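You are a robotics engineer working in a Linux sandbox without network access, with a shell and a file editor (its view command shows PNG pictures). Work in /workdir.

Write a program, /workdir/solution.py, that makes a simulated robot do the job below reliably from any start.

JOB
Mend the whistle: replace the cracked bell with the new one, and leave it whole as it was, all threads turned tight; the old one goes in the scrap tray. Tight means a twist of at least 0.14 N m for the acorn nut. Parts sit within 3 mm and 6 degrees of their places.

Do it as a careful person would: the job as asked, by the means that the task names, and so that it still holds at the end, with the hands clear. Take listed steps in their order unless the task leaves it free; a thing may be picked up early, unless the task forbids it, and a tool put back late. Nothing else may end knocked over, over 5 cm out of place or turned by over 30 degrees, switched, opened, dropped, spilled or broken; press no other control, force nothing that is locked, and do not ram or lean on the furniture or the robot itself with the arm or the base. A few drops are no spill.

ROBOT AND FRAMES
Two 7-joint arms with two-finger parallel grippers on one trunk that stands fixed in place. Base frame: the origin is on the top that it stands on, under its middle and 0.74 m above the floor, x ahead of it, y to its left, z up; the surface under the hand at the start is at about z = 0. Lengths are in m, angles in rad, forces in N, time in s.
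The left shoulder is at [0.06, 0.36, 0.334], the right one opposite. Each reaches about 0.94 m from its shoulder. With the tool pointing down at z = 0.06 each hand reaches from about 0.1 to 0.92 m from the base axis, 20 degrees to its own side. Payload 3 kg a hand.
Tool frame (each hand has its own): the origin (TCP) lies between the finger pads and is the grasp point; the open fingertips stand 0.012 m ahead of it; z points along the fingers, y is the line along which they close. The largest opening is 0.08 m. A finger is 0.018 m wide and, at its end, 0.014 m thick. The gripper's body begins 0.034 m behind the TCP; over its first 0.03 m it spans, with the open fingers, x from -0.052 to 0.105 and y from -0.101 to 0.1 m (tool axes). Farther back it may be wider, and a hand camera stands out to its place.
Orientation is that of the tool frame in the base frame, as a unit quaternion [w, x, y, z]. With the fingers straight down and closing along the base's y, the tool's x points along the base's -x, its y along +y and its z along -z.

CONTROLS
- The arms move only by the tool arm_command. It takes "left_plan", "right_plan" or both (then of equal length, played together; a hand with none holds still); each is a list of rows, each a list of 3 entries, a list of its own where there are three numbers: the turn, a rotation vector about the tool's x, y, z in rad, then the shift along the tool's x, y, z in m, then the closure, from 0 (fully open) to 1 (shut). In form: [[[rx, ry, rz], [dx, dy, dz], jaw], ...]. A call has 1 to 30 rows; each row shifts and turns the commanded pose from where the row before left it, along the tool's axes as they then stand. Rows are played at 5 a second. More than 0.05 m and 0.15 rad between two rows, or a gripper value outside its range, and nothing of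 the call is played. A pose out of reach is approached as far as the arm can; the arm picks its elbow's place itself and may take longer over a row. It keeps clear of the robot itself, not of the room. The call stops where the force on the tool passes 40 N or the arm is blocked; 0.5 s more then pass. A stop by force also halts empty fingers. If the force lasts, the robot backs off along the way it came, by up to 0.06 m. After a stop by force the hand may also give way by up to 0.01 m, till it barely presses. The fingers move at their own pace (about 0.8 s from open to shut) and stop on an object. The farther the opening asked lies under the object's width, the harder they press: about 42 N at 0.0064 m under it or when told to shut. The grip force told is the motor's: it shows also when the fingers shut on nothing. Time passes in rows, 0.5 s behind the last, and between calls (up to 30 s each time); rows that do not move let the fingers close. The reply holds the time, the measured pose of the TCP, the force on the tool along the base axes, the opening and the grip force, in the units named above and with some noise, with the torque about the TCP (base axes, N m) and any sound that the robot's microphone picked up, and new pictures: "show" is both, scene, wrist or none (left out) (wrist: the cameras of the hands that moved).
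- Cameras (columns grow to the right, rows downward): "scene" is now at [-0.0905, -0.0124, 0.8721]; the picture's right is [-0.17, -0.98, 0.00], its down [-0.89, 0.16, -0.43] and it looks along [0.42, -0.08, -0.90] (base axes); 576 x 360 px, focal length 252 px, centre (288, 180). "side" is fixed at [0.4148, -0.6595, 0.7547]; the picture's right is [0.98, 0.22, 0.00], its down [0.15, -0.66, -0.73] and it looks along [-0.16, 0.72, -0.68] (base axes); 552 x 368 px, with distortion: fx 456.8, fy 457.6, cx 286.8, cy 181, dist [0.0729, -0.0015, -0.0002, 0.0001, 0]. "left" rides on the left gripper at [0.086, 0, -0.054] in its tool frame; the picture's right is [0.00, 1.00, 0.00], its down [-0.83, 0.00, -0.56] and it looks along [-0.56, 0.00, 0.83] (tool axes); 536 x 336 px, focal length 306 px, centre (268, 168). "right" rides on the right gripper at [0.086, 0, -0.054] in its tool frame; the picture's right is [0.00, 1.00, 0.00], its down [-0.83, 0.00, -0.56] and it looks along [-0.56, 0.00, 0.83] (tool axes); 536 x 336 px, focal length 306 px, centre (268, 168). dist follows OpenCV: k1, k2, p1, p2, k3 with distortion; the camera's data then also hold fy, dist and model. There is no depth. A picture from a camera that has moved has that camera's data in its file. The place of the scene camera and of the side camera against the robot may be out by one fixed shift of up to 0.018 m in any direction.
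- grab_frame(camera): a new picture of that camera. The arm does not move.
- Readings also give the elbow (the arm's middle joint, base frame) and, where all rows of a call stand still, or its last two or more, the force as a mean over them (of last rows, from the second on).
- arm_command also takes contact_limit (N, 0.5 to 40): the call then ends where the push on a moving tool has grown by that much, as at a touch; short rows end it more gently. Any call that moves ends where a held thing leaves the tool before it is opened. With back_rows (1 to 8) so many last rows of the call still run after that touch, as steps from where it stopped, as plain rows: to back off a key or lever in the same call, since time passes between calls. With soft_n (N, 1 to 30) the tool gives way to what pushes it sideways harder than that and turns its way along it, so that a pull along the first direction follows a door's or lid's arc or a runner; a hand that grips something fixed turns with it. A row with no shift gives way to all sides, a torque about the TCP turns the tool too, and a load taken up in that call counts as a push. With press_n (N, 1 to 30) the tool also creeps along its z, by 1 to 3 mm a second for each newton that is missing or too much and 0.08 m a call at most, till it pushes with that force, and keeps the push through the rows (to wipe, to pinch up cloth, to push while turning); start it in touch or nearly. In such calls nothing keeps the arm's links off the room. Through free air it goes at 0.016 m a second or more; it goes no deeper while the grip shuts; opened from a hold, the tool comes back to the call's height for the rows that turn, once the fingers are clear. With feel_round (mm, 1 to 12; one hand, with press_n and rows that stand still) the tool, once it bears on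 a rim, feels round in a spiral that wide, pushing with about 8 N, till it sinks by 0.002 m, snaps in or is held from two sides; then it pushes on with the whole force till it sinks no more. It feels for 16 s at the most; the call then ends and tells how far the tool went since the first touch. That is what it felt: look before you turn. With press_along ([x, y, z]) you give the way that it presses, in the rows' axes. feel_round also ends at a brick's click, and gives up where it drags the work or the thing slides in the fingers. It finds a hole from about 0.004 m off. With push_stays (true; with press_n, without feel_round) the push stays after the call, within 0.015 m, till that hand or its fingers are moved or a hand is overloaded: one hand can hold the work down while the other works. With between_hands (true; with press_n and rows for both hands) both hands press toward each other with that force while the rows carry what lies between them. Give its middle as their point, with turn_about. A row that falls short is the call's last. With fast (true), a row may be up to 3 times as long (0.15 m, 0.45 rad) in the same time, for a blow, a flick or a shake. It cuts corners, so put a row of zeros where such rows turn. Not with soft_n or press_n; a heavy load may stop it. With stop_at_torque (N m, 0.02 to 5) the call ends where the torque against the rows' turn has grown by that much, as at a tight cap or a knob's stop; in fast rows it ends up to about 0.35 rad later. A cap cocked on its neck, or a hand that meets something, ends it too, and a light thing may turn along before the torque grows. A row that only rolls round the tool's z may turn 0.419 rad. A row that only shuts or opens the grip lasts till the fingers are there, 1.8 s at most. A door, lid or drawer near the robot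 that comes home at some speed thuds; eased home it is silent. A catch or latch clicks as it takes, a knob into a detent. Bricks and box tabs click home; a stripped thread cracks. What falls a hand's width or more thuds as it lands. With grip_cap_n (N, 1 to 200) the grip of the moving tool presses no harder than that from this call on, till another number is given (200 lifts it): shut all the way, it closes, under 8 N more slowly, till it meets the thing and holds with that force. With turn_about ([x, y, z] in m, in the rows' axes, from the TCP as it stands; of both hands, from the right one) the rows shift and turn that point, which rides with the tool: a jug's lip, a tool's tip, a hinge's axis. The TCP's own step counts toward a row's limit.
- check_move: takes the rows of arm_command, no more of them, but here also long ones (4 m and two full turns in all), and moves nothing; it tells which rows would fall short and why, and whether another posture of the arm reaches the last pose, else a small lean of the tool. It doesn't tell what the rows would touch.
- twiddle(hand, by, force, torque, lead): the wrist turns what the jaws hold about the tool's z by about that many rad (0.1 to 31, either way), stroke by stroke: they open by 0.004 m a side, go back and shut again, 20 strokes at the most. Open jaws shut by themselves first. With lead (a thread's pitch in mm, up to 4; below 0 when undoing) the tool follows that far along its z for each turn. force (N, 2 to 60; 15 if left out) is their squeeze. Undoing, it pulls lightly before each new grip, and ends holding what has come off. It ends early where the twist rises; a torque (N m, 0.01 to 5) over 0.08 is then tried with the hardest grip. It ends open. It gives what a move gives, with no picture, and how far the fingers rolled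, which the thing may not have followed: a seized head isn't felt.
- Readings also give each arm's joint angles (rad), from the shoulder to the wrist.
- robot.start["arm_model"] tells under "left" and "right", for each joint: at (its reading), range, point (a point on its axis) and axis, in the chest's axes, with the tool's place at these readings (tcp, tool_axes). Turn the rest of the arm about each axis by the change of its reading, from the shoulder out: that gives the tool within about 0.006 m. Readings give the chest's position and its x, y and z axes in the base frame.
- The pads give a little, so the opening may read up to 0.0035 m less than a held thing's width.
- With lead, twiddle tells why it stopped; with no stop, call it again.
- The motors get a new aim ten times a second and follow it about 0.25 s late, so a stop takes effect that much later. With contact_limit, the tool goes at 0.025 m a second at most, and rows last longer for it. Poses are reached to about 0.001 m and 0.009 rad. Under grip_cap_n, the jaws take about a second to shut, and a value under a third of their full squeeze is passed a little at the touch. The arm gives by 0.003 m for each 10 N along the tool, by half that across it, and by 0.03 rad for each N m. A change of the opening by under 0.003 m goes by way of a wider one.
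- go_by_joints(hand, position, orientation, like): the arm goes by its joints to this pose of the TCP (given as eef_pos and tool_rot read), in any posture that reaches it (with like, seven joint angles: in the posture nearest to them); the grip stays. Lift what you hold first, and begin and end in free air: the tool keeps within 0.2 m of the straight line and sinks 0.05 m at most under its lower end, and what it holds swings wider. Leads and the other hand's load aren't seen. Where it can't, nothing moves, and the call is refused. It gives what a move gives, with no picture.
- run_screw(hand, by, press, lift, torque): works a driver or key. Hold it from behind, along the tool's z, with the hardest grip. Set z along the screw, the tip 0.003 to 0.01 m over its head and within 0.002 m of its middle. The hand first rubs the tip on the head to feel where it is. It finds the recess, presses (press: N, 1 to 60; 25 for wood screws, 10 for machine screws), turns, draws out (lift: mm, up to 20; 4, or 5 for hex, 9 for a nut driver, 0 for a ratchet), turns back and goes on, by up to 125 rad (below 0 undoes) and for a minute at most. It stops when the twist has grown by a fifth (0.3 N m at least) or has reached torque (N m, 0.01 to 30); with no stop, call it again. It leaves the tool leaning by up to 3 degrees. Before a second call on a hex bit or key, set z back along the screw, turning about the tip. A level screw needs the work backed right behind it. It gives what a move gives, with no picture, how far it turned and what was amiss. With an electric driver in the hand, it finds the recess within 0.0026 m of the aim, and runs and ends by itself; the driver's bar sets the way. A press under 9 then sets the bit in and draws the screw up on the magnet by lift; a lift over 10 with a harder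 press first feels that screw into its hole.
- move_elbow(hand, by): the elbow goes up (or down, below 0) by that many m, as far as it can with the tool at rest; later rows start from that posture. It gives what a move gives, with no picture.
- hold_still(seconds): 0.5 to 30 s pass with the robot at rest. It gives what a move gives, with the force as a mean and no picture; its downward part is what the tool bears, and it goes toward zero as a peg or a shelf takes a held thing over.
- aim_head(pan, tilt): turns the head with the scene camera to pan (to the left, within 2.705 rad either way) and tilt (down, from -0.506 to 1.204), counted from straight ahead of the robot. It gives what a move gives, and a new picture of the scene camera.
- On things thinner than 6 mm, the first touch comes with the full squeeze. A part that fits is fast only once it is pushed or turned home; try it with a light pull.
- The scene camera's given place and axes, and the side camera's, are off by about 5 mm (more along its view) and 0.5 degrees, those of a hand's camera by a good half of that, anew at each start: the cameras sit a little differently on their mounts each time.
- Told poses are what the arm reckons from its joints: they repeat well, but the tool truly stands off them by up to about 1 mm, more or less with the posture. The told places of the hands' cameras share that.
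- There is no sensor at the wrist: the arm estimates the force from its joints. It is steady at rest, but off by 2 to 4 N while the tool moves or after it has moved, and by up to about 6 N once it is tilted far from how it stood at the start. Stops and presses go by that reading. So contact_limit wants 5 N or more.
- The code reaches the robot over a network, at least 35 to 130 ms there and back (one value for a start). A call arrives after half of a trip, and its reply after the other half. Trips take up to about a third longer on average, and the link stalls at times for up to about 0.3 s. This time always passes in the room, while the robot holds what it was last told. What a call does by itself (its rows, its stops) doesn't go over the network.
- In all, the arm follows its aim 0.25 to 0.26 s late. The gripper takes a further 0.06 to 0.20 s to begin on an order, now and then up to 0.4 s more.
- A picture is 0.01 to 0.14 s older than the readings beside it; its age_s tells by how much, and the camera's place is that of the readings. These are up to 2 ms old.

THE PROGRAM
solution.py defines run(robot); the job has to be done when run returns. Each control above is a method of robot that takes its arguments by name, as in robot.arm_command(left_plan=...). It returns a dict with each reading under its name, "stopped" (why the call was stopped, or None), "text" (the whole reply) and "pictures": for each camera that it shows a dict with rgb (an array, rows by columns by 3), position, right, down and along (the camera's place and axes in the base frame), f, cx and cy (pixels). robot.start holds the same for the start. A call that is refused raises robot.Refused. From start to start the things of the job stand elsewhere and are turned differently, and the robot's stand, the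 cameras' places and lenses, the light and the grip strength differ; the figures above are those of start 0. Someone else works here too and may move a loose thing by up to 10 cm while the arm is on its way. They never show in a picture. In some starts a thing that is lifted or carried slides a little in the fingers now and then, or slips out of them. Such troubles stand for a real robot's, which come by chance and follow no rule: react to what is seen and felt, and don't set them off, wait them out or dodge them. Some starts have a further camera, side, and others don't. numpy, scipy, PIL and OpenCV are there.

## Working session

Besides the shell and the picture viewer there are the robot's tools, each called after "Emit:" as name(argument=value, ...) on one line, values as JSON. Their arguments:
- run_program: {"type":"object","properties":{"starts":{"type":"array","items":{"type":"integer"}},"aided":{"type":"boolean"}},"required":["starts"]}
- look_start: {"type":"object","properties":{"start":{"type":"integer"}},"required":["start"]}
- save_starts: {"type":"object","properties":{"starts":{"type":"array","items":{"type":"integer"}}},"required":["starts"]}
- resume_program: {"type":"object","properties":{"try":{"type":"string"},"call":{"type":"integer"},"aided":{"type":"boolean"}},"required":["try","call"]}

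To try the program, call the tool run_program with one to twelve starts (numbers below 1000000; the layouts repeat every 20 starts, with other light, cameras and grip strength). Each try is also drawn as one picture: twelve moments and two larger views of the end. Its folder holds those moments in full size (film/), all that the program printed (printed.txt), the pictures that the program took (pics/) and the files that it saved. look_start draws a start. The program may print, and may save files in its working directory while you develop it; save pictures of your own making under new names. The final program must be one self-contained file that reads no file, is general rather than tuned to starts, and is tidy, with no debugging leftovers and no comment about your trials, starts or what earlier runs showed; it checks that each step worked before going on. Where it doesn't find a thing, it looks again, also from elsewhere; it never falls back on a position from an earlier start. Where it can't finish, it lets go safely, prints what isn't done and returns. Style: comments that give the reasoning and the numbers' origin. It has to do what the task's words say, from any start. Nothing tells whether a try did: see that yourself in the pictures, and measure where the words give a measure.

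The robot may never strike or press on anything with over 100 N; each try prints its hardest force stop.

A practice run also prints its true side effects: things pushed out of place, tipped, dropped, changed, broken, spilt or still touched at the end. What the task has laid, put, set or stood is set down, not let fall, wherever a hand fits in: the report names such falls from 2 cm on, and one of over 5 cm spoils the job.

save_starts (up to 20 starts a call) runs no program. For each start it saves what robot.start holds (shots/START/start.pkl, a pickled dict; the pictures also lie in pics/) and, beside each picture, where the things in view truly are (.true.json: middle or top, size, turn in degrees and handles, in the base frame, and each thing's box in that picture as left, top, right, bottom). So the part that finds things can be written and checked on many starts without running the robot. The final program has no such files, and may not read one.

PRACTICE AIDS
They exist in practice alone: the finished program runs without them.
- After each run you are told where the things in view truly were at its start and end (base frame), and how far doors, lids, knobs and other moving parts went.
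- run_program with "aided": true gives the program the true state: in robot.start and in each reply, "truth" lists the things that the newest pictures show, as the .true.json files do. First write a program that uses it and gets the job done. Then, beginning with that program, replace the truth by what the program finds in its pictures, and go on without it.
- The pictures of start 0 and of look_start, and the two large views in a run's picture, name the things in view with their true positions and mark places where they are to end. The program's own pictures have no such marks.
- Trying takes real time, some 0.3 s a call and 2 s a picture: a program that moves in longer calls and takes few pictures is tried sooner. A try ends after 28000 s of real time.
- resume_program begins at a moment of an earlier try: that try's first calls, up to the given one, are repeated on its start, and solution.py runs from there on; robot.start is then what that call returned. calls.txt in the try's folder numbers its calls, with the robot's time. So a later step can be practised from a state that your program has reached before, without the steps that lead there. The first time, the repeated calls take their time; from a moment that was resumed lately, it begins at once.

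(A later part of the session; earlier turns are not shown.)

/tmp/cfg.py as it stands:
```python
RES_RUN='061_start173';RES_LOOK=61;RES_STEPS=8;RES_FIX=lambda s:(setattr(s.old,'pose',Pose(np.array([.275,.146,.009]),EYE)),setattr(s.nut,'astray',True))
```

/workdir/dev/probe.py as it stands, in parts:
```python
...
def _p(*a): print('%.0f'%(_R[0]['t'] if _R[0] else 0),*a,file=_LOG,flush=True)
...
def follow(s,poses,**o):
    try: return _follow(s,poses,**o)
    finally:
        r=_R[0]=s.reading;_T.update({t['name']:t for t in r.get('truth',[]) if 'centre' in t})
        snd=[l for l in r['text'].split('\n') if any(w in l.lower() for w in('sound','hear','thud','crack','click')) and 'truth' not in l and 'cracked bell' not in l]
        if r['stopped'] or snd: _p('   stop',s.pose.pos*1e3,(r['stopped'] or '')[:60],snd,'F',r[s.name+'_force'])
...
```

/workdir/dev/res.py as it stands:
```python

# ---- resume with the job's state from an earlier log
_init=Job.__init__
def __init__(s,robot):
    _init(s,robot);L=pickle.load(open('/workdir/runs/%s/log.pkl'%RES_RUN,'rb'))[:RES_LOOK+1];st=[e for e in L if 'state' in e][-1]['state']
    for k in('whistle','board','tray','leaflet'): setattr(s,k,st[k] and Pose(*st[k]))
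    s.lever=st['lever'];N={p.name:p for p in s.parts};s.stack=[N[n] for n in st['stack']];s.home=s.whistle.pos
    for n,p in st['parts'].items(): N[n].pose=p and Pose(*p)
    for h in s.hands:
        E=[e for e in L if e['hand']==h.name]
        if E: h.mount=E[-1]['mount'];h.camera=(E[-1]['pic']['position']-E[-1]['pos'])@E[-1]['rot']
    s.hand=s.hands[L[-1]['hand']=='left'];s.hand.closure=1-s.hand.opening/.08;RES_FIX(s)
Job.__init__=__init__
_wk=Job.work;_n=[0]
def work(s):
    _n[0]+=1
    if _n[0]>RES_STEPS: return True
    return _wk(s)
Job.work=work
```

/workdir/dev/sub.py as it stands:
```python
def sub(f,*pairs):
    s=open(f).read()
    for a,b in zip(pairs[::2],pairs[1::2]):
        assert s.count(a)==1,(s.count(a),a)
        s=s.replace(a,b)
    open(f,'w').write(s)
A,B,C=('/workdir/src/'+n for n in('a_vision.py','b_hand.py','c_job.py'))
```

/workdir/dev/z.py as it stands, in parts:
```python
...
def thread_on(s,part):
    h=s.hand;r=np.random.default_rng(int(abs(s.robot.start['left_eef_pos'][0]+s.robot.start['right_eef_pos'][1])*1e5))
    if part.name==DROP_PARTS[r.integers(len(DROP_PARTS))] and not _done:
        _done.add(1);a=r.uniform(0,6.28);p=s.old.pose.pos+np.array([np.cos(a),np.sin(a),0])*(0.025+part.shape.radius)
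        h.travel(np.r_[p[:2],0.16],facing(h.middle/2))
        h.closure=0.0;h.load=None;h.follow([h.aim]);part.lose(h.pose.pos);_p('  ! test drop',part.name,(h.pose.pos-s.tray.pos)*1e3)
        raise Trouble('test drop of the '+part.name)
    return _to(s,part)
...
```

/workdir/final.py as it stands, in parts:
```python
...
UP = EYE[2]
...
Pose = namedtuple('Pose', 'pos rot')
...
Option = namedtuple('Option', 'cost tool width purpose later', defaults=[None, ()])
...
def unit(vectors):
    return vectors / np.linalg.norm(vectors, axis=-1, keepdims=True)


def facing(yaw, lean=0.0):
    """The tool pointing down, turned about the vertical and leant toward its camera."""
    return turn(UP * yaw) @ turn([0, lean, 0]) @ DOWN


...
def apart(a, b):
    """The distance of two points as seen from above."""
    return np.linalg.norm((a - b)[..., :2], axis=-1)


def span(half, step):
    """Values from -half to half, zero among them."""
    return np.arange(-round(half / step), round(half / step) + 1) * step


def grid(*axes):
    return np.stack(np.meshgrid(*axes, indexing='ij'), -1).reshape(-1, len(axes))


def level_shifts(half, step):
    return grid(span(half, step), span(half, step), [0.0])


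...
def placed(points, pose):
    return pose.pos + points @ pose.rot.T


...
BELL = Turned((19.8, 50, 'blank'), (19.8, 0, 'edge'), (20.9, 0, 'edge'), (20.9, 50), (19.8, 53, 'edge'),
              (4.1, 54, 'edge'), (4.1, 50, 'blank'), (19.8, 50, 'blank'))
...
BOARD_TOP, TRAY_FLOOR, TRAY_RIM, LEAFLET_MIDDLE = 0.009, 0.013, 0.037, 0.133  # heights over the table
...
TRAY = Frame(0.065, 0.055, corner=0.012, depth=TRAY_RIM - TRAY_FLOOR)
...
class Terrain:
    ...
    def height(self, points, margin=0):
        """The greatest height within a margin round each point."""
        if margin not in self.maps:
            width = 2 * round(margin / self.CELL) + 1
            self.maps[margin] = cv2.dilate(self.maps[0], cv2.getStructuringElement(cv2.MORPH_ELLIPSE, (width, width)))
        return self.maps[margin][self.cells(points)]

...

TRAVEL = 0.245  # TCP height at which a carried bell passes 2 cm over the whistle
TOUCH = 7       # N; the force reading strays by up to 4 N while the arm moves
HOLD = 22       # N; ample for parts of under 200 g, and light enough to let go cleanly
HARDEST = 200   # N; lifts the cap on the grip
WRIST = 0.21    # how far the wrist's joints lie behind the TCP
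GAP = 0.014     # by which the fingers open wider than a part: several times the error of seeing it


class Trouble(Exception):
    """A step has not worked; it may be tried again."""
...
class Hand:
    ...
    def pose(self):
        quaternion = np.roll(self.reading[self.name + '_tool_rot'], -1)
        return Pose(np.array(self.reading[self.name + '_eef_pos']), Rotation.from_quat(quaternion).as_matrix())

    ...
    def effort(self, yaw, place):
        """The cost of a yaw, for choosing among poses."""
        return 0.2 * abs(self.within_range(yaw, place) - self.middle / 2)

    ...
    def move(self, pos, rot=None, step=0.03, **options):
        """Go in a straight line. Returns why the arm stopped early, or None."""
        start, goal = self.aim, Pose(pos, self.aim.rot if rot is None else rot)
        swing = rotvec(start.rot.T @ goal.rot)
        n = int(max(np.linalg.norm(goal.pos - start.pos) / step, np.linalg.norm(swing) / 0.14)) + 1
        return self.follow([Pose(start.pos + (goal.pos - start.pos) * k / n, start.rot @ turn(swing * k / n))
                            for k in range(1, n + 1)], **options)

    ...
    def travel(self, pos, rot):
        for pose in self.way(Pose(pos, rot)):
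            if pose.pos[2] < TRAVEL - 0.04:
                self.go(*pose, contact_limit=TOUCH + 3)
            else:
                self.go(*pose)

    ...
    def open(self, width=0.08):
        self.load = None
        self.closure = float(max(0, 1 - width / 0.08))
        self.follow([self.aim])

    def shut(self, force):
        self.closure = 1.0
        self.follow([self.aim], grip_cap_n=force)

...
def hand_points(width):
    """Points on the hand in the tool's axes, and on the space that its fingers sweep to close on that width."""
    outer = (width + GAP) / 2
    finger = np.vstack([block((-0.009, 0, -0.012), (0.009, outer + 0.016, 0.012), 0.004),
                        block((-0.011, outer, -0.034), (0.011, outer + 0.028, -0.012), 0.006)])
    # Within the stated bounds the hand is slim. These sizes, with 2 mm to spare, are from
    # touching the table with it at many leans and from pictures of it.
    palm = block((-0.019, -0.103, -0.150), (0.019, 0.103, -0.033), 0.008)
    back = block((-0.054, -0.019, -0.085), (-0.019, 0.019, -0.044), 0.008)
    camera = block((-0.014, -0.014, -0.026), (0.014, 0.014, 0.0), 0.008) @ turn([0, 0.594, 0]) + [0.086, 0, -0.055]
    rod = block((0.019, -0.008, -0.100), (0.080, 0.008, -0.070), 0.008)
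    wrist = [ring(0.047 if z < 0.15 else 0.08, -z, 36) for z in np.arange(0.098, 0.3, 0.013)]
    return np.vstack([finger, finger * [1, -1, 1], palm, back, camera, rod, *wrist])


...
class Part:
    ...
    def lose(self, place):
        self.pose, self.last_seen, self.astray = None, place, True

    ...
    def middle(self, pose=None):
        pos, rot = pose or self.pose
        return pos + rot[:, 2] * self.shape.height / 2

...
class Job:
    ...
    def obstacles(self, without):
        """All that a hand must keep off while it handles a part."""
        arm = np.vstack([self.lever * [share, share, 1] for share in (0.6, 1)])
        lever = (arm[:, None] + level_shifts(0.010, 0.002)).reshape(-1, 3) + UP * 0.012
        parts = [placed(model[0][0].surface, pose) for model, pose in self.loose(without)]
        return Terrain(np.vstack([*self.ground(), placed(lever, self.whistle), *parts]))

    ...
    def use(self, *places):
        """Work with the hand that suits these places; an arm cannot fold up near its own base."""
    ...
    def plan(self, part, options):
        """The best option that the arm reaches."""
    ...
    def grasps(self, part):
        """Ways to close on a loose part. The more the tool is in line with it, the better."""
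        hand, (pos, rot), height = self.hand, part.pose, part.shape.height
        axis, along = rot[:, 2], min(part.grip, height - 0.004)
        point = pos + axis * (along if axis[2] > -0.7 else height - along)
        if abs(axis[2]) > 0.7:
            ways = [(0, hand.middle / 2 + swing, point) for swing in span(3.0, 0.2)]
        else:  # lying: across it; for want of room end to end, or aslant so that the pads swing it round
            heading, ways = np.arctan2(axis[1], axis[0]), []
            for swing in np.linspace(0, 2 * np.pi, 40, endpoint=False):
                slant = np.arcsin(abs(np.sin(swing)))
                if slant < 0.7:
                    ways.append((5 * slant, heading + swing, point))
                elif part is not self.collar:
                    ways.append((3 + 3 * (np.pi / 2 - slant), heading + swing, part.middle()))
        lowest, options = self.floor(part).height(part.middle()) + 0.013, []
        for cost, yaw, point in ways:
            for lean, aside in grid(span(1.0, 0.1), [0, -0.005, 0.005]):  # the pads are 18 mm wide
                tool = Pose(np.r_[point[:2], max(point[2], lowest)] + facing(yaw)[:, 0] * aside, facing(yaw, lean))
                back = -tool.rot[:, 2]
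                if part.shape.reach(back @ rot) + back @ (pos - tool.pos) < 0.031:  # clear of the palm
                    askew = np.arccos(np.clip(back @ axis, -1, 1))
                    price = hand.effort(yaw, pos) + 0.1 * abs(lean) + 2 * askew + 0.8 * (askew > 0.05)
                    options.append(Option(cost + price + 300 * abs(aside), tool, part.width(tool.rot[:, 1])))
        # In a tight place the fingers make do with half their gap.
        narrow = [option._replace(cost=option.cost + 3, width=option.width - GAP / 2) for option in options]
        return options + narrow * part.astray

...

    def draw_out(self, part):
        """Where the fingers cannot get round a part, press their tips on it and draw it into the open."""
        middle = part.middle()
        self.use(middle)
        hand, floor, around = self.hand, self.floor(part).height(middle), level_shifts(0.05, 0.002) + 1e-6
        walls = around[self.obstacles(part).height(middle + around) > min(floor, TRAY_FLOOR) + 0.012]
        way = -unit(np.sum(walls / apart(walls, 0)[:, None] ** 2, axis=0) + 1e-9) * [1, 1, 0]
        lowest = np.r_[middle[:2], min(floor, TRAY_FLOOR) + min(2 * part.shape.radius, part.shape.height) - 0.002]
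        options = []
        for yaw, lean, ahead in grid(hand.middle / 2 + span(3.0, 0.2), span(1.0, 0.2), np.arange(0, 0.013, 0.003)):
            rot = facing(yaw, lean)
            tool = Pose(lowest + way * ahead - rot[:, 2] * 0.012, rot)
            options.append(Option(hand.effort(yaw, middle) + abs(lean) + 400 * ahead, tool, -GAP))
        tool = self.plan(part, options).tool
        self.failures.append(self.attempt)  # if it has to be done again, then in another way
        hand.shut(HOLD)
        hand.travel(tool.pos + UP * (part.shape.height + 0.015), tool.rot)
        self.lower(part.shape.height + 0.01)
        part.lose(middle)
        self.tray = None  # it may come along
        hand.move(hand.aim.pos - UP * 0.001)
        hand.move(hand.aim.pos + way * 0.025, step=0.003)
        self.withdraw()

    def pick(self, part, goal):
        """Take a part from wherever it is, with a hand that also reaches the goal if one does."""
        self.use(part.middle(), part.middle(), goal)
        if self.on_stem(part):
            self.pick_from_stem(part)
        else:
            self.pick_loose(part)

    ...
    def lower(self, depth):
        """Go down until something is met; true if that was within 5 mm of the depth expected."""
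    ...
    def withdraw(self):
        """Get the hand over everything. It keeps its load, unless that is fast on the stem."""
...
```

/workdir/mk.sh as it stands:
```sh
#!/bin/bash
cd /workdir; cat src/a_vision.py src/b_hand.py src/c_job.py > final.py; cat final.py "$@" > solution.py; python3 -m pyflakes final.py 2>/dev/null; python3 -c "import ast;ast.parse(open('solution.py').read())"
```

View /workdir/runs/062_start173/film.png

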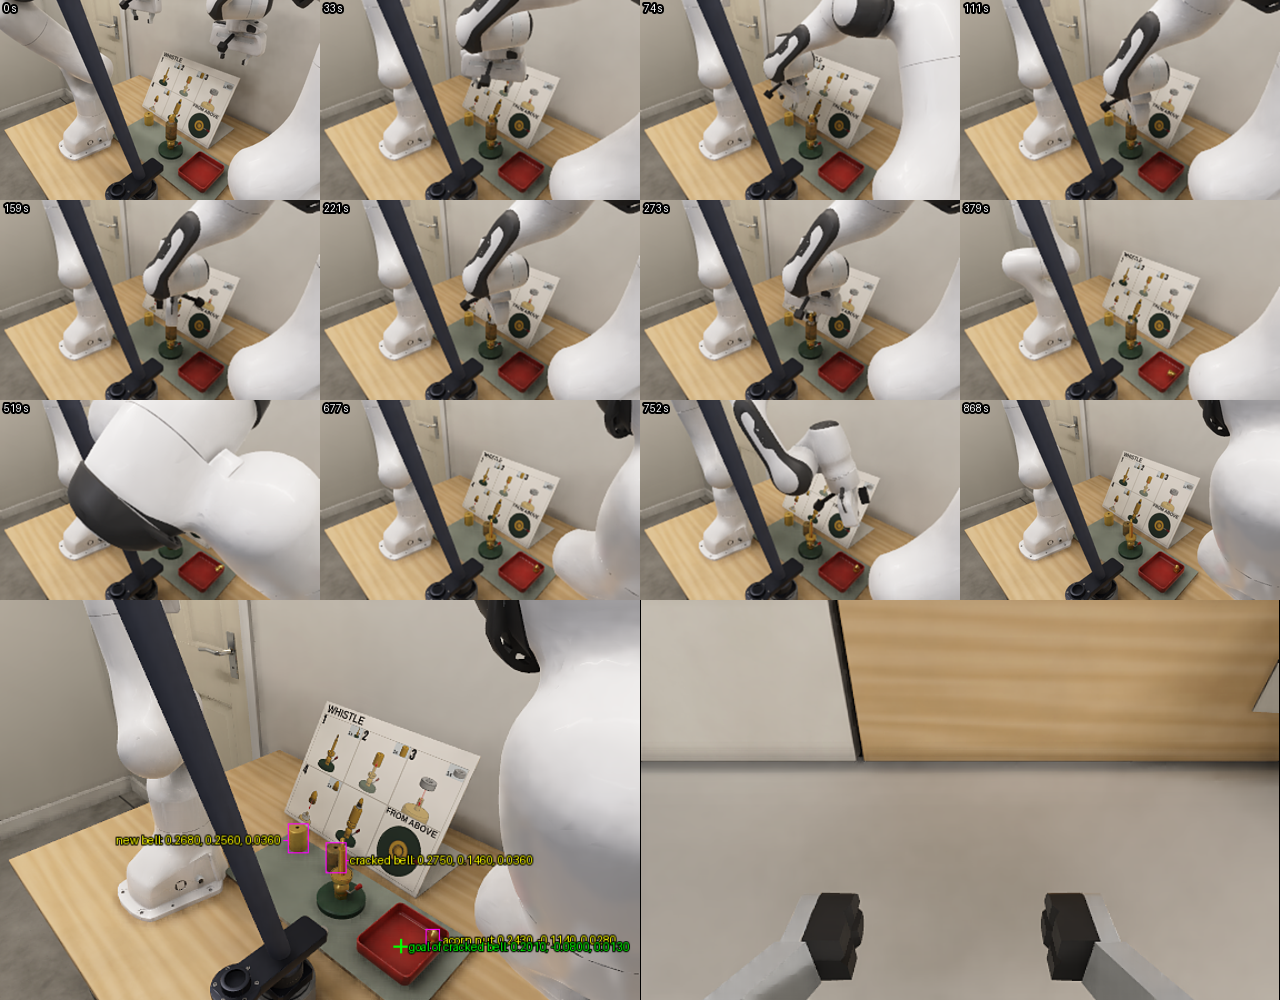

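```bash
cd /workdir; python3 - <<'E'
import sys;sys.path.insert(0,'dev')
from sub import *
sub(C,"""        lowest = np.r_[middle[:2], min(floor, TRAY_FLOOR) + min(2 * part.shape.radius, part.shape.height) - 0.002]
""","""        # A part that leans on a wall may be pressed flat.
        top = part.shape.height if part.upright else min(2 * part.shape.radius, part.shape.height)
        lowest = np.r_[middle[:2], min(floor, TRAY_FLOOR) + top - 0.002]
""")
E
sed -i 's/RES_STEPS=8/RES_STEPS=7/' /tmp/cfg.py; ./mk.sh dev/probe.py /tmp/cfg.py dev/res.py
```

```text
(no output)
```

Emit:
resume_program(try="061_start173", call=409, aided=true)

```text
start 173: the program ran to its end; ended at 899 s after 120 calls; force stops 1, the hardest at 40 N; side effects: none; picture: runs/063_start173/film.png
truly, at the start (base frame, m): new bell middle [0.268, 0.256, 0.036], turned 159.0 degrees; lock collar middle [0.21, 0.07, 0.147], turned -90.0 degrees; acorn nut middle [0.21, 0.07, 0.167], turned -90.0 degrees; cracked bell middle [0.21, 0.07, 0.116], turned -90.0 degrees; scrap tray top [0.2, -0.08, 0.013], turned 90.0 degrees; leaflet middle [0.43, 0.178, 0.133], turned -93.0 degrees; whistle body middle [0.21, 0.069, 0.085], turned -90.0 degrees; scrap tray middle [0.2, -0.08, 0.023], turned -90.0 degrees; whistle board middle [0.2, 0.07, 0.005], turned -90.0 degrees
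truly, at the end (base frame, m): new bell middle [0.268, 0.256, 0.036], turned 159.0 degrees; lock collar middle [0.124, 0.04, 0.014], turned -45.0 degrees; acorn nut middle [0.154, 0.025, 0.024], turned -113.0 degrees; cracked bell middle [0.275, 0.146, 0.036], turned -69.0 degrees; scrap tray top [0.201, -0.08, 0.013], turned 90.0 degrees; leaflet middle [0.43, 0.178, 0.133], turned -93.0 degrees
The whistle is mended.
```

```bash
cd /workdir; grep -v sightings runs/063_start173/dbg.txt | cut -c1-200; cat runs/063_start173/printed.txt
```

```text
0 draw_out acorn nut right
0   plan draw_out cost 8.1 [ 242.3 -109.2   46.9] yaw -34 lean -23  0
643    stop [ 242.3 -108.1   48.6] stopped in row 23 (right hand): the force on the tool change [] F [-3.3, -0.8, 2.3]
646    stop [234.3 -93.   47. ] stopped in row 8 (right hand): the force on the tool passed  [] F [-2.7, -0.2, 1.5]
655 survey right
659    fit #0 see_frame scrap tray q 0.76 [201.  -78.3  37. ] err [-0.   1.7 14. ] tilt 0/0
659 find acorn nut right
663 inspect acorn nut right
679    posture right [-0.4  0.1 -0.7  1.8  0.   1.3 -0.2] [ 0.8 -0.1 -1.8  1.8 -0.1  1.3 -0.1] None
679    posture left [ 0.8 -0.1 -1.8  1.8 -0.1  1.3 -0. ] [-1.1  0.  -0.1  1.8 -0.   1.3 -0.1] None
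691   plan inspect cost 0.7 [ 244.  -113.2  130. ] yaw -97 lean 0  0
703   plan inspect cost 0.7 [ 244.  -113.2  130. ] yaw 6 lean 0  0
714    fit #3 inspect acorn nut q 0.87 [ 243.7 -114.1   28. ] err [-0.3 -0.1  0. ] tilt 0/0
714   -> 0.81
714 draw_out acorn nut left
714   plan draw_out cost 0.1 [ 243.7 -114.1   53. ] yaw -23 lean 0  0
734    stop [ 243.1 -114.7   55.3] stopped in row 23 (left hand): the force on the tool changed [] F [-0.1, 0.8, 1.7]
747 survey left
758    posture left [-0.7  0.  -0.4  1.8  0.   1.3 -0.2] [ 0.8 -0.1 -1.8  1.8 -0.1  1.3 -0.1] None
758    posture right [ 0.8 -0.1 -1.8  1.8 -0.1  1.3 -0.1] [-1.   0.  -0.1  1.8  0.   1.3 -0.1] None
776    fit #4 see_frame scrap tray q 0.76 [200.3 -76.4  37. ] err [-0.7  3.6 14. ] tilt 0/0
776 find acorn nut right
780 inspect acorn nut right
788   plan inspect cost 1.2 [ 224.9 -124.   130. ] yaw -6 lean 0  0
798   plan inspect cost 1.2 [ 224.9 -124.   130. ] yaw 97 lean 0  0
809    fit #7 inspect acorn nut q 0.77 [ 225.5 -117.3   28. ] err [0.5 0.7 0. ] tilt 0/0
809   -> 0.72
809 put_away acorn nut right
820    posture right [-1.1  0.  -0.   1.8  0.   1.3 -0.1] [ 0.7 -0.1 -1.8  1.9 -0.1  1.3 -0. ] None
820    posture left [ 0.8 -0.1 -1.8  1.8 -0.1  1.3 -0.1] [-1.1  0.   0.   1.8  0.   1.3 -0.1] None
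833 pick_loose acorn nut left
833   plan pick_loose cost 7.4 [ 225.6 -112.3   26.2] yaw -92 lean 0  0
848    fit #8 measured_grip acorn nut q 0.89 [ 224.7 -118.1   28. ] err [-0.3 -0.1  0. ] tilt 0/0
852    fit #9 measured_grip acorn nut q 0.77 [ 225.  -118.2   28. ] err [-0.  -0.2  0. ] tilt 0/0
855 take acorn nut left
857    fit #10 see_resting_load acorn nut q 0.67 [ 224.1 -117.9   28. ] err [-0.9  0.1 -0. ] tilt 0/0
857   hold [-5.1 -0.3 13. ] 0.0214 19.4
858 set_down left
858   plan set_down cost 4.2 [159.6  26.8  22.1] yaw -160 lean -0 0.00 0
874    fit #11 see_load acorn nut q 0.48 [153.3  25.7  52.4] err [-0.7 -0.3  0.4] tilt 0/0
874    fit #11 see_load acorn nut q 0.74 [153.4  25.6  52.9] err [-0.6 -0.4  0.9] tilt 0/0
874    fit #11 see_load acorn nut q 0.63 [154.8  26.   53.6] err [0.8 0.  1.6] tilt 9/0
877    stop [158.9  27.   22.1] stopped in row 7 (left hand): the force on the tool changed  [] F [-0.4, -0.5, 0.9]
877 let_go left
879 has_followed acorn nut left
880    fit #12 has_followed acorn nut q 0.53 [154.2  25.8  25. ] err [0.2 0.8 1. ] tilt 0/0
880   -> False [1.4, 0.0, 1.3]
884    fit #13 set_down acorn nut q 0.86 [153.2  25.5  24. ] err [-0.8  0.5  0. ] tilt 0/0
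884 finish left
The whistle is mended.
```

```bash
cd /workdir; python3 - <<'E'
import sys;sys.path.insert(0,'dev')
from sub import *
sub(C,"hand.move(hand.aim.pos + way * 0.025, step=0.003)","hand.move(hand.aim.pos + way * 0.025, step=0.003, contact_limit=2 * TOUCH)")
E
cat > dev/z2.py <<'E'

# ---- drop test: lets nut and collar fall into a corner of the tray
_done=set()
_sd=Job.set_down
def set_down(s):
    h=s.hand;part=h.load;r=np.random.default_rng(int(abs(s.robot.start['left_eef_pos'][0]+s.robot.start['right_eef_pos'][1])*1e5)+len(_done))
    if part.shape is not BELL and part.name not in _done:
        _done.add(part.name);c=(TRAY.half-0.006-part.shape.radius-0.004)*r.choice([-1,1],2);p=placed(np.r_[c,0],s.tray)
        lean=r.choice([0.0,0.5]) if part is s.nut else 0.0
        h.travel(np.r_[p[:2],0.056],facing(h.middle/2,lean))
        h.closure=0.6;h.load=None;h.follow([h.aim]);part.lose(h.pose.pos);_p('  ! test drop',part.name,(h.pose.pos-s.tray.pos)*1e3)
        raise Trouble('test drop of the '+part.name)
    return _sd(s)
Job.set_down=set_down
_pa=Job.put_away
def put_away(s,part):
    if part is s.old: raise SystemError('end of test')
    return _pa(s,part)
Job.put_away=put_away
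E
./mk.sh dev/probe.py dev/z2.py
```

```text
(no output)
```

Emit:
run_program(starts=[203,204,205,206,207,208], aided=true)

```text
start 203: the program ran to its end; ended at 782 s after 467 calls; force stops 0; side effects: none; picture: runs/064_start203/film.png
truly, at the start (base frame, m): new bell middle [0.184, 0.168, 0.036], turned 73.0 degrees; lock collar middle [0.26, 0.07, 0.147], turned -90.0 degrees; acorn nut middle [0.26, 0.07, 0.167], turned -90.0 degrees; cracked bell middle [0.26, 0.07, 0.116], turned -90.0 degrees; scrap tray top [0.25, -0.08, 0.013], turned 90.0 degrees; leaflet middle [0.477, 0.027, 0.133], turned -93.0 degrees; scrap tray middle [0.25, -0.08, 0.023], turned -90.0 degrees
truly, at the end (base frame, m): new bell middle [0.184, 0.168, 0.036], turned 73.0 degrees; lock collar middle [0.176, 0.042, 0.014], turned -136.0 degrees; acorn nut middle [0.309, 0.178, 0.024], turned 134.0 degrees; cracked bell middle [0.26, 0.07, 0.116], turned -88.0 degrees; scrap tray top [0.25, -0.08, 0.013], turned 90.0 degrees; whistle body middle [0.26, 0.069, 0.085], turned -89.0 degrees; whistle board middle [0.25, 0.07, 0.005], turned -90.0 degrees; scrap tray middle [0.25, -0.08, 0.023], turned -90.0 degrees; leaflet middle [0.477, 0.027, 0.133], turned -93.0 degrees
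Trouble: test drop of the acorn nut.
Trouble: test drop of the lock collar.
Traceback (most recent call last):
  File "solution.py", line 1720, in run
    try: _run(robot)
         ~~~~^^^^^^^
  File "solution.py", line 1651, in run
    done, troubles = job.work(), 0
                     ~~~~~~~~^^
  File "solution.py", line 1587, in work
    self.put_away(on_stem[-1])
    ~~~~~~~~~~~~~^^^^^^^^^^^^^
  File "solution.py", line 1756, in put_away
    if part is s.old: raise SystemError('end of test')
                      ^^^^^^^^^^^^^^^^^^^^^^^^^^^^^^^^
SystemError: end of test

start 204: the program ran to its end; ended at 894 s after 507 calls; force stops 0; side effects: none; picture: runs/064_start204/film.png
truly, at the start (base frame, m): new bell middle [0.369, 0.185, 0.036], turned -175.0 degrees; lock collar middle [0.36, 0.02, 0.147], turned -90.0 degrees; acorn nut middle [0.36, 0.02, 0.167], turned -90.0 degrees; cracked bell middle [0.36, 0.02, 0.116], turned -90.0 degrees; scrap tray top [0.35, -0.13, 0.013], turned 90.0 degrees; leaflet middle [0.58, 0.047, 0.133], turned -94.0 degrees
truly, at the end (base frame, m): new bell middle [0.369, 0.185, 0.036], turned -175.0 degrees; lock collar middle [0.41, 0.11, 0.014], turned -120.0 degrees; acorn nut middle [0.288, 0.125, 0.024], turned -159.0 degrees; cracked bell middle [0.361, 0.021, 0.116], turned -85.0 degrees; scrap tray top [0.35, -0.13, 0.013], turned 90.0 degrees; whistle body middle [0.36, 0.019, 0.085], turned -85.0 degrees; whistle board middle [0.35, 0.02, 0.005], turned -90.0 degrees; leaflet middle [0.58, 0.047, 0.133], turned -94.0 degrees; scrap tray middle [0.35, -0.13, 0.023], turned -90.0 degrees
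Trouble: test drop of the acorn nut.
Trouble: test drop of the lock collar.
Traceback (most recent call last):
  File "solution.py", line 1720, in run
    try: _run(robot)
         ~~~~^^^^^^^
  File "solution.py", line 1651, in run
    done, troubles = job.work(), 0
                     ~~~~~~~~^^
  File "solution.py", line 1587, in work
    self.put_away(on_stem[-1])
    ~~~~~~~~~~~~~^^^^^^^^^^^^^
  File "solution.py", line 1756, in put_away
    if part is s.old: raise SystemError('end of test')
                      ^^^^^^^^^^^^^^^^^^^^^^^^^^^^^^^^
SystemError: end of test

start 205: the program ran to its end; ended at 775 s after 472 calls; force stops 0; side effects: none; picture: runs/064_start205/film.png
truly, at the start (base frame, m): new bell middle [0.349, 0.24, 0.036], turned 144.0 degrees; lock collar middle [0.36, 0.02, 0.147], turned -90.0 degrees; acorn nut middle [0.36, 0.02, 0.167], turned -90.0 degrees; cracked bell middle [0.36, 0.02, 0.116], turned -90.0 degrees; scrap tray top [0.35, -0.13, 0.013], turned 90.0 degrees; leaflet middle [0.585, 0.053, 0.133], turned -95.0 degrees; scrap tray middle [0.35, -0.13, 0.023], turned -90.0 degrees; whistle body middle [0.36, 0.019, 0.085], turned -90.0 degrees
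truly, at the end (base frame, m): new bell middle [0.349, 0.24, 0.036], turned 144.0 degrees; lock collar middle [0.289, 0.109, 0.014], turned -68.0 degrees; acorn nut middle [0.362, 0.141, 0.024], turned -126.0 degrees; cracked bell middle [0.36, 0.02, 0.116], turned -90.0 degrees; scrap tray top [0.35, -0.13, 0.013], turned 90.0 degrees; whistle body middle [0.36, 0.019, 0.085], turned -90.0 degrees; whistle board middle [0.35, 0.02, 0.005], turned -90.0 degrees; scrap tray middle [0.35, -0.13, 0.023], turned -90.0 degrees; leaflet middle [0.585, 0.053, 0.133], turned -95.0 degrees
Trouble: test drop of the acorn nut.
Trouble: test drop of the lock collar.
Traceback (most recent call last):
  File "solution.py", line 1720, in run
    try: _run(robot)
         ~~~~^^^^^^^
  File "solution.py", line 1651, in run
    done, troubles = job.work(), 0
                     ~~~~~~~~^^
  File "solution.py", line 1587, in work
    self.put_away(on_stem[-1])
    ~~~~~~~~~~~~~^^^^^^^^^^^^^
  File "solution.py", line 1756, in put_away
    if part is s.old: raise SystemError('end of test')
                      ^^^^^^^^^^^^^^^^^^^^^^^^^^^^^^^^
SystemError: end of test

start 206: the program ran to its end; ended at 622 s after 407 calls; force stops 0; side effects: none; picture: runs/064_start206/film.png
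truly, at the start (base frame, m): new bell middle [0.369, 0.118, 0.036], turned 115.0 degrees; lock collar middle [0.36, -0.08, 0.147], turned -90.0 degrees; acorn nut middle [0.36, -0.08, 0.167], turned -90.0 degrees; cracked bell middle [0.36, -0.08, 0.116], turned -90.0 degrees; scrap tray top [0.35, -0.23, 0.013], turned 90.0 degrees; leaflet middle [0.573, -0.206, 0.133], turned -87.0 degrees; scrap tray middle [0.35, -0.23, 0.023], turned -90.0 degrees
truly, at the end (base frame, m): new bell middle [0.369, 0.118, 0.036], turned 115.0 degrees; lock collar middle [0.41, 0.025, 0.014], turned -32.0 degrees; acorn nut middle [0.305, 0.055, 0.024], turned -124.0 degrees; cracked bell middle [0.36, -0.08, 0.116], turned -89.0 degrees; scrap tray top [0.35, -0.229, 0.013], turned 90.0 degrees; whistle body middle [0.36, -0.081, 0.085], turned -87.0 degrees; whistle board middle [0.35, -0.08, 0.005], turned -90.0 degrees; scrap tray middle [0.35, -0.229, 0.023], turned -90.0 degrees; leaflet middle [0.573, -0.206, 0.133], turned -87.0 degrees
Trouble: the right hand stopped 28 mm short of its aim.
Trouble: test drop of the lock collar.
Traceback (most recent call last):
  File "solution.py", line 1720, in run
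    try: _run(robot)
         ~~~~^^^^^^^
  File "solution.py", line 1651, in run
    done, troubles = job.work(), 0
                     ~~~~~~~~^^
  File "solution.py", line 1587, in work
    self.put_away(on_stem[-1])
    ~~~~~~~~~~~~~^^^^^^^^^^^^^
  File "solution.py", line 1756, in put_away
    if part is s.old: raise SystemError('end of test')
                      ^^^^^^^^^^^^^^^^^^^^^^^^^^^^^^^^
SystemError: end of test

start 207: the program ran to its end; ended at 916 s after 544 calls; force stops 0; side effects: none; picture: runs/064_start207/film.png
truly, at the start (base frame, m): new bell middle [0.312, 0.233, 0.036], turned -141.0 degrees; lock collar middle [0.26, 0.07, 0.147], turned -90.0 degrees; acorn nut middle [0.26, 0.07, 0.167], turned -90.0 degrees; cracked bell middle [0.26, 0.07, 0.116], turned -90.0 degrees; scrap tray top [0.25, -0.08, 0.013], turned 90.0 degrees; leaflet middle [0.465, -0.009, 0.133], turned -90.0 degrees; scrap tray middle [0.25, -0.08, 0.023], turned -90.0 degrees; whistle body middle [0.26, 0.069, 0.085], turned -90.0 degrees
truly, at the end (base frame, m): new bell middle [0.312, 0.233, 0.036], turned -141.0 degrees; lock collar middle [0.296, 0.159, 0.014], turned 124.0 degrees; acorn nut middle [0.173, 0.054, 0.024], turned 11.0 degrees; cracked bell middle [0.261, 0.072, 0.116], turned -87.0 degrees; scrap tray top [0.25, -0.08, 0.013], turned 90.0 degrees; whistle body middle [0.261, 0.071, 0.085], turned -87.0 degrees; whistle board middle [0.25, 0.07, 0.005], turned -90.0 degrees; leaflet middle [0.465, -0.009, 0.133], turned -90.0 degrees; scrap tray middle [0.25, -0.08, 0.023], turned -90.0 degrees
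Trouble: test drop of the acorn nut.
Trouble: test drop of the lock collar.
Traceback (most recent call last):
  File "solution.py", line 1720, in run
    try: _run(robot)
         ~~~~^^^^^^^
  File "solution.py", line 1651, in run
    done, troubles = job.work(), 0
                     ~~~~~~~~^^
  File "solution.py", line 1587, in work
    self.put_away(on_stem[-1])
    ~~~~~~~~~~~~~^^^^^^^^^^^^^
  File "solution.py", line 1756, in put_away
    if part is s.old: raise SystemError('end of test')
                      ^^^^^^^^^^^^^^^^^^^^^^^^^^^^^^^^
SystemError: end of test

start 208: the program ran to its end; ended at 575 s after 375 calls; force stops 0; side effects: none; picture: runs/064_start208/film.png
truly, at the start (base frame, m): new bell middle [0.273, 0.135, 0.036], turned 80.0 degrees; lock collar middle [0.21, -0.03, 0.147], turned -90.0 degrees; acorn nut middle [0.21, -0.03, 0.167], turned -90.0 degrees; cracked bell middle [0.21, -0.03, 0.116], turned -90.0 degrees; leaflet middle [0.445, 0.035, 0.133], turned -99.0 degrees; scrap tray middle [0.2, -0.18, 0.023], turned -90.0 degrees; whistle body middle [0.21, -0.031, 0.085], turned -90.0 degrees
truly, at the end (base frame, m): new bell middle [0.273, 0.135, 0.036], turned 80.0 degrees; lock collar middle [0.2, 0.089, 0.014], turned -37.0 degrees; acorn nut middle [0.125, 0.06, 0.024], turned -102.0 degrees; cracked bell middle [0.211, -0.03, 0.116], turned -90.0 degrees; whistle body middle [0.21, -0.031, 0.085], turned -90.0 degrees; whistle board middle [0.2, -0.03, 0.005], turned -90.0 degrees; leaflet middle [0.445, 0.035, 0.133], turned -99.0 degrees; scrap tray middle [0.2, -0.18, 0.023], turned -90.0 degrees
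Trouble: test drop of the acorn nut.
Trouble: the left hand stopped 63 mm short of its aim.
Traceback (most recent call last):
  File "solution.py", line 1720, in run
    try: _run(robot)
         ~~~~^^^^^^^
  File "solution.py", line 1651, in run
    done, troubles = job.work(), 0
                     ~~~~~~~~^^
  File "solution.py", line 1587, in work
    self.put_away(on_stem[-1])
    ~~~~~~~~~~~~~^^^^^^^^^^^^^
  File "solution.py", line 1756, in put_away
    if part is s.old: raise SystemError('end of test')
                      ^^^^^^^^^^^^^^^^^^^^^^^^^^^^^^^^
SystemError: end of test
```

```bash
cd /workdir; for s in 203 204 205 206 207 208; do echo == $s; grep -E "test drop|draw_out|fit.*inspect|plan pick_loose|!|passed" runs/064_start$s/dbg.txt | cut -c1-170; done
```

```text
== 203
80    fit #9 inspect new bell q 0.90 [183.3 169.3  36. ] err [-0.7  1.3 -0. ] tilt 0/0
330   ! test drop acorn nut [-43.7  34.6  18.1]
330   ! put_away test drop of the acorn nut
433    fit #43 inspect acorn nut q 0.71 [210.1 -42.3  28. ] err [-0.9  1.7  0. ] tilt 0/0
433 draw_out acorn nut right
433   plan draw_out cost 0.0 [210.1 -42.3  53. ] yaw 23 lean 0  0
525    fit #47 inspect acorn nut q 0.76 [222.2 -54.4  28. ] err [ 0.2 -0.4  0. ] tilt 0/0
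525   plan pick_loose cost 4.6 [225.2 -58.5  26.2] yaw 126 lean 0  0
621   ! test drop lock collar [-43.2  33.7  20. ]
621   ! put_away test drop of the lock collar
664    fit #58 inspect lock collar q 0.92 [206.9 -45.1  17.5] err [ 0.9 -0.1 -0.5] tilt 0/0
664 draw_out lock collar left
664   plan draw_out cost 3.5 [210.9 -49.5  32. ] yaw -92 lean 0  0
740    fit #62 inspect lock collar q 0.80 [218.1 -63.5  17.5] err [ 0.1 -0.5 -0.5] tilt 0/0
740   plan pick_loose cost 4.0 [218.1 -63.5  26. ] yaw -0 lean 0  0
== 204
82    fit #9 inspect new bell q 0.88 [368.2 184.8  36. ] err [-0.8 -0.2 -0. ] tilt 0/0
324   ! test drop acorn nut [-43.8  34.7  18. ]
324   ! put_away test drop of the acorn nut
429    fit #43 inspect acorn nut q 0.87 [ 305.7 -100.2   28. ] err [-1.3 -0.2  0. ] tilt 0/0
429 draw_out acorn nut right
429   plan draw_out cost 0.0 [ 305.7 -100.2   53. ] yaw 23 lean 0  0
521    fit #47 inspect acorn nut q 0.83 [ 328.6 -123.9   22. ] err [ 0.6  0.1 -1. ] tilt 105/104
521   plan pick_loose cost 4.8 [ 327.3 -122.7   28.8] yaw -43 lean 29  0
619    fit #52 inspect acorn nut q 0.66 [368.3 185.4  78. ] err [-0.7  0.4  0. ] tilt 0/0
648   plan pick_loose cost 0.0 [368.3 185.4  76.2] yaw -23 lean 0  0
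727   ! test drop lock collar [-42.7  33.   19.1]
727   ! put_away test drop of the lock collar
770    fit #63 inspect lock collar q 0.89 [306.6 -97.6  17.5] err [ 0.6 -0.6 -0.5] tilt 0/0
770 draw_out lock collar left
770   plan draw_out cost 2.3 [308.6 -99.8  32. ] yaw -92 lean 0  0
843    fit #67 inspect lock collar q 0.84 [ 341.9 -116.7   17.5] err [-0.1 -0.7 -0.5] tilt 0/0
843   plan pick_loose cost 0.4 [ 341.9 -116.7   26. ] yaw -57 lean 0  0
== 205
82    fit #9 inspect new bell q 0.83 [349.  239.8  36. ] err [ 0.  -0.2 -0. ] tilt 0/0
339   ! test drop acorn nut [-43.4  33.5  18.1]
339   ! put_away test drop of the acorn nut
446    fit #43 inspect acorn nut q 0.83 [310.6 -97.5  28. ] err [-0.4  1.5  0. ] tilt 0/0
446 draw_out acorn nut right
446   plan draw_out cost 0.0 [310.6 -97.5  53. ] yaw 23 lean 0  0
536    fit #47 inspect acorn nut q 0.67 [ 323.5 -112.2   28. ] err [-0.5  0.8  0. ] tilt 0/0
536   plan pick_loose cost 2.5 [ 323.5 -112.2   26.2] yaw -46 lean 0  0
620   ! test drop lock collar [-42.9  33.8  18.2]
620   ! put_away test drop of the lock collar
663    fit #58 inspect lock collar q 0.72 [306.1 -93.6  17.5] err [ 0.1  0.4 -0.5] tilt 0/0
663 draw_out lock collar left
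663   plan draw_out cost 3.4 [310.1 -98.   32. ] yaw -0 lean 0  0
726    fit #62 inspect lock collar q 0.77 [ 322.8 -112.4   17.5] err [-0.2  0.6 -0.5] tilt 0/0
726   plan pick_loose cost 2.5 [ 326.3 -116.    26. ] yaw -46 lean 0  0
== 206
83    fit #9 inspect new bell q 0.86 [369.4 117.7  36. ] err [ 0.4 -0.3 -0. ] tilt 0/0
338   ! go travel right [ 393.8 -196.3   84.3] to [ 392.9 -195.2   56. ] [0.117, 0.258, 0.314, 2.457, -0.056, 0.942, 0.091] t: 338.4
338   ! put_away the right hand stopped 28 mm short of its aim
443   ! test drop lock collar [-43.4  33.1  19.7]
443   ! put_away test drop of the lock collar
486    fit #48 inspect lock collar q 0.84 [ 306.2 -196.4   17.5] err [ 1.2  0.6 -0.5] tilt 0/0
486 draw_out lock collar left
486   plan draw_out cost 3.6 [ 310.2 -200.8   32. ] yaw -0 lean 0  0
572    fit #52 inspect lock collar q 0.80 [ 323.5 -213.2   17.5] err [ 0.5 -0.2 -0.5] tilt 0/0
572   plan pick_loose cost 2.6 [ 323.5 -213.2   26. ] yaw 34 lean 0  0
== 207
81    fit #9 inspect new bell q 0.89 [311.8 233.1  36. ] err [-0.2  0.1 -0. ] tilt 0/0
336   ! test drop acorn nut [ 44.2 -34.   19.1]
336   ! put_away test drop of the acorn nut
436    fit #43 inspect acorn nut q 0.82 [ 280.9 -119.3   28. ] err [-0.1 -0.3  0. ] tilt 0/0
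436 draw_out acorn nut right
436   plan draw_out cost 0.0 [ 280.9 -119.3   53. ] yaw 23 lean 0  0
527    fit #47 inspect acorn nut q 0.88 [268.1 -88.4  22.2] err [-0.9  0.6 -0.8] tilt 105/104
527   plan pick_loose cost 5.0 [268.8 -90.   28.6] yaw -66 lean -23  0
627    fit #52 inspect acorn nut q 0.52 [313.5 234.1  78. ] err [-0.5  1.1  0. ] tilt 0/0
627   plan pick_loose cost 0.5 [313.5 234.1  76.2] yaw 23 lean 0  0
738   ! test drop lock collar [-42.8 -33.2  19.4]
738   ! put_away test drop of the lock collar
781    fit #63 inspect lock collar q 0.84 [ 207.4 -112.3   17.5] err [-0.6  0.7 -0.5] tilt 0/0
781 draw_out lock collar left
781   plan draw_out cost 3.7 [ 211.4 -107.9   32. ] yaw -0 lean 0  0
862    fit #67 inspect lock collar q 0.69 [ 224.8 -103.6   17.5] err [-0.2  0.4 -0.5] tilt 0/0
862   plan pick_loose cost 4.0 [227.5 -99.3  26. ] yaw 57 lean 0  0
== 208
82    fit #9 inspect new bell q 0.92 [272.8 134.3  36. ] err [-0.2 -0.7 -0. ] tilt 0/0
319   ! test drop acorn nut [-43.8  34.7  19.5]
319   ! put_away test drop of the acorn nut
402    fit #43 inspect acorn nut q 0.84 [ 149.3 -150.7   28. ] err [0.3 0.3 0. ] tilt 0/0
402 draw_out acorn nut left
402   plan draw_out cost 1.7 [ 149.3 -150.7   53. ] yaw -0 lean 0  0
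465    fit #47 inspect acorn nut q 0.72 [ 169.7 -160.    28. ] err [0.7 0.  0. ] tilt 0/0
465   plan pick_loose cost 8.6 [ 173.2 -163.6   26.2] yaw -46 lean 0  0
549   ! go travel left [ 158.  -211.6  119.4] to [ 158.2 -212.1   56. ] [0.909, 0.466, 0.492, 2.1, -0.356, 0.656, 1.246] t: 549.3
549   ! put_away the left hand stopped 63 mm short of its aim
```

```bash
cd /workdir; python3 - <<'E'
import sys;sys.path.insert(0,'dev')
from sub import *
s=open('src/c_job.py').read()
a=s.index("    def draw_out(self, part):");b=s.index("    def pick(self, part, goal):")
new='''    def draw_out(self, part):
        """Where the fingers cannot get round a part, press their tips on it and draw it into the open."""
        middle = part.middle()
        self.use(middle)
        hand, floor = self.hand, min(self.floor(part).height(middle), TRAY_FLOOR)
        # The way out leads away from all that is higher than the board's edge, most of all from what is near.
        around = level_shifts(0.05, 0.002) + 1e-6
        walls = around[self.obstacles(part).height(middle + around) > floor + 0.012]
        way = -unit(np.sum(walls / apart(walls, 0)[:, None] ** 2, axis=0) + 1e-9) * [1, 1, 0]
        # A part that leans on a wall may be pressed flat, and the fingers need room to follow it.
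        top = part.shape.height if part.upright else min(2 * part.shape.radius, part.shape.height)
        touch, options = np.r_[middle[:2], floor + top - 0.002], []
        for yaw, lean, ahead in grid(hand.middle / 2 + span(3.0, 0.2), span(1.0, 0.2), np.arange(0, 0.013, 0.003)):
            rot = facing(yaw, lean)
            tool = Pose(touch + way * ahead - rot[:, 2] * FINGERTIP, rot)
            options.append(Option(hand.effort(yaw, middle) + abs(lean) + 400 * ahead, tool, -GAP))  # fingers shut
        tool = self.plan(part, options).tool
        self.failures.append(self.attempt)  # if it has to be done again, then in another way
        hand.shut(HOLD)
        hand.travel(tool.pos + UP * (part.shape.height + 0.015), tool.rot)
        self.lower(part.shape.height + 0.01)
        part.lose(middle)
        self.tray = None  # it may come along
        hand.move(hand.aim.pos - UP * 0.001)
        hand.move(hand.aim.pos + way * 0.025, step=0.003, contact_limit=2 * TOUCH)  # by a finger's thickness and gap
        self.withdraw()

'''
open('src/c_job.py','w').write(s[:a]+new+s[b:])
sub(B,"""TRAVEL = 0.245  # TCP height at which a carried bell passes 2 cm over the whistle
TOUCH = 7       # N; the force reading strays by up to 4 N while the arm moves
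HOLD = 22       # N; ample for parts of under 200 g, and light enough to let go cleanly
HARDEST = 200   # N; lifts the cap on the grip
WRIST = 0.21    # how far the wrist's joints lie behind the TCP
GAP = 0.014     # by which the fingers open wider than a part: several times the error of seeing it
""","""TRAVEL = 0.245     # TCP height at which a carried bell passes 2 cm over the whistle
TOUCH = 7          # N; the force reading strays by up to 4 N while the arm moves
HOLD = 22          # N; ample for parts of under 200 g, and light enough to let go cleanly
HARDEST = 200      # N; lifts the cap on the grip
WRIST = 0.21       # how far the wrist's joints lie behind the TCP
FINGERTIP = 0.012  # how far the fingers end ahead of it
GAP = 0.014        # by which the fingers open wider than a part: several times the error of seeing it
""","(0.009, outer + 0.016, 0.012), 0.004)","(0.009, outer + 0.016, FINGERTIP), 0.004)")
sub(C,"self.floor(part).height(part.middle()) + 0.013, []","self.floor(part).height(part.middle()) + FINGERTIP + 0.001, []")
E
./mk.sh; awk 'length>120' final.py; wc -l solution.py; cmp final.py solution.py; python3 dev/sum.py 058 | head -40; for s in $(ls -d runs/058_*|head -4); do grep "rise" $s/dbg.txt | tail -9 | awk '{printf "%s/%s ",$3,$5} END{print ""}'; done
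```

```text
1660 solution.py
058_start155 grip 43.5  short 0 | -0.01 33.0 -1.0 ; -0.41 33.0 -2.0 ; -0.19 26.0 -2.0 ; -0.12 25.0 -2.0 ; -0.05 24.0 -2.0 [-1.   0.1]
058_start160 grip 42.3  short 0 | -0.20 126.0 -1.0 ; -0.25 125.0 -2.0 ; -0.14 119.0 -2.0 ; -0.13 118.0 -2.0 ; -0.04 117.0 -2.0 [-0.  -0.1]
     532   ! pick_loose the acorn nut is not where it was
     532   ! put_on the acorn nut is not where it was
058_start166 grip 40.5 left short 0 | -0.03 126.0 -1.0 ; -0.10 125.0 -2.0 ; -0.13 113.0 -2.0 ; -0.33 112.0 -2.0 ; -0.02 112.0 -2.0 [-0.6  0.1]
     484   ! take the fingers did not close on the lock collar
     484   ! pick_loose the fingers did not close on the lock collar
     484   ! put_on the fingers did not close on the lock collar
058_start169 grip 37.8 left short 0 | -0.35 125.0 -2.0 ; -0.13 125.0 -4.0 ; -0.09 120.0 -4.0 ; -0.40 117.0 -5.0 ; -0.34 117.0 -6.0 [ 0.7 -0. ]
058_start171 grip 24.0 left short 3 | 0.12 113.0 -3.0 ; 0.16 113.0 -3.0 ; 0.10 108.0 -3.0 ; 0.22 107.0 -3.0 ; 0.24 107.0 -3.0 [-0.2 -0.3]
     475   ! go pick_loose right [280.8 282.8  81.8] to [280.6 283.   82. ] [0.948, 0.761, 0.332, 1.663, -0.318, 0.775, 1.016] t: 474.7
     475   ! pick_loose the new bell slipped out of the fingers
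     475   ! put_on the new bell slipped out of the fingers
058_start172 grip 37.9 left short 0 | -0.11 125.0 -4.0 ; -0.07 124.0 -4.0 ; -0.16 117.0 -5.0 ; -0.30 116.0 -5.0 ; -0.21 115.0 -5.0 [-0.6 -0.1]
     346   ! go set_down right [264.3 124.3 136. ] to [264.8 124.6  52. ] [0.517, 0.318, 0.635, 2.3, -0.323, 0.609, 0.602] t: 346.4
     346   ! set_down the acorn nut slipped out of the fingers
     346   ! put_away the acorn nut slipped out of the fingers
     476   ! go travel right [260.4  20.1 182.2] to [259.8  19.3 245. ] [-0.36, -0.787, 1.487, 2.536, 0.997, 0.993, 0.391] t: 476.2
     476   ! set_down the lock collar slipped out of the fingers
     476   ! put_away the lock collar slipped out of the fingers
     507   ! go pick_from_stem right [259.8  19.3 182.4] to [259.8  19.3 182.5] [-0.353, -0.784, 1.482, 2.541, 0.991, 0.988, 0.394] t: 
     507   ! pick_from_stem the lock collar slipped out of the fingers
     507   ! put_away the lock collar slipped out of the fingers
058_start173 grip 40.6 left short 0 | 0.05 59.0 -2.0 ; -0.07 59.0 -2.0 ; 0.00 55.0 -2.0 ; -0.15 52.0 -2.0 ; -0.09 51.0 -2.0 [ 0.5 -0.3]
     350   ! go travel right [229.4  98.8 245.5] to [259.9 145.9 245.4] [0.723, -0.061, 0.492, 2.374, 0.042, 0.833, 1.026] t: 349.6
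     350   ! set_down the lock collar slipped out of the fingers
     350   ! put_away the lock collar slipped out of the fingers
     491   ! go pick_loose right [268.4 256.3  82.9] to [268.4 256.4  82. ] [0.841, 0.707, 0.435, 1.799, -0.419, 0.726, 1.098] t: 490.8
     491   ! pick_loose the new bell slipped out of the fingers
     491   ! put_on the new bell slipped out of the fingers
     605   ! pick_loose the lock collar is not where it was
     605   ! put_on the lock collar is not where it was
     684   ! go travel right [227.5 226.4 245.2] to [227.7 228.  245.5] [0.52, 0.391, 0.84, 1.936, -0.353, 0.96, 1.117] t: 683.9
     684   ! thread_on the lock collar slipped out of the fingers
     684   ! put_on the lock collar slipped out of the fingers
     899   ! inspect the right hand has no way to handle the lock collar there
     968   ! inspect the left hand has no way to handle the lock collar there
     1133   ! find the lock collar was not found
     1409   ! inspect the right hand has no way to handle the lock collar there
     1465   ! find the lock collar was not found
0.01/94.0 -0.15/48.0 -0.14/36.0 -0.11/34.0 -0.01/33.0 -0.41/33.0 -0.19/26.0 -0.12/25.0 -0.05/24.0 
0.01/-154.0 -0.08/161.0 -0.17/129.0 -0.13/127.0 -0.20/126.0 -0.25/125.0 -0.14/119.0 -0.13/118.0 -0.04/117.0 
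-0.41/130.0 -0.08/128.0 0.02/127.0 -0.03/126.0 -0.03/126.0 -0.10/125.0 -0.13/113.0 -0.33/112.0 -0.02/112.0 
-0.42/133.0 -0.55/128.0 -0.28/127.0 -0.14/126.0 -0.35/125.0 -0.13/125.0 -0.09/120.0 -0.40/117.0 -0.34/117.0 
```

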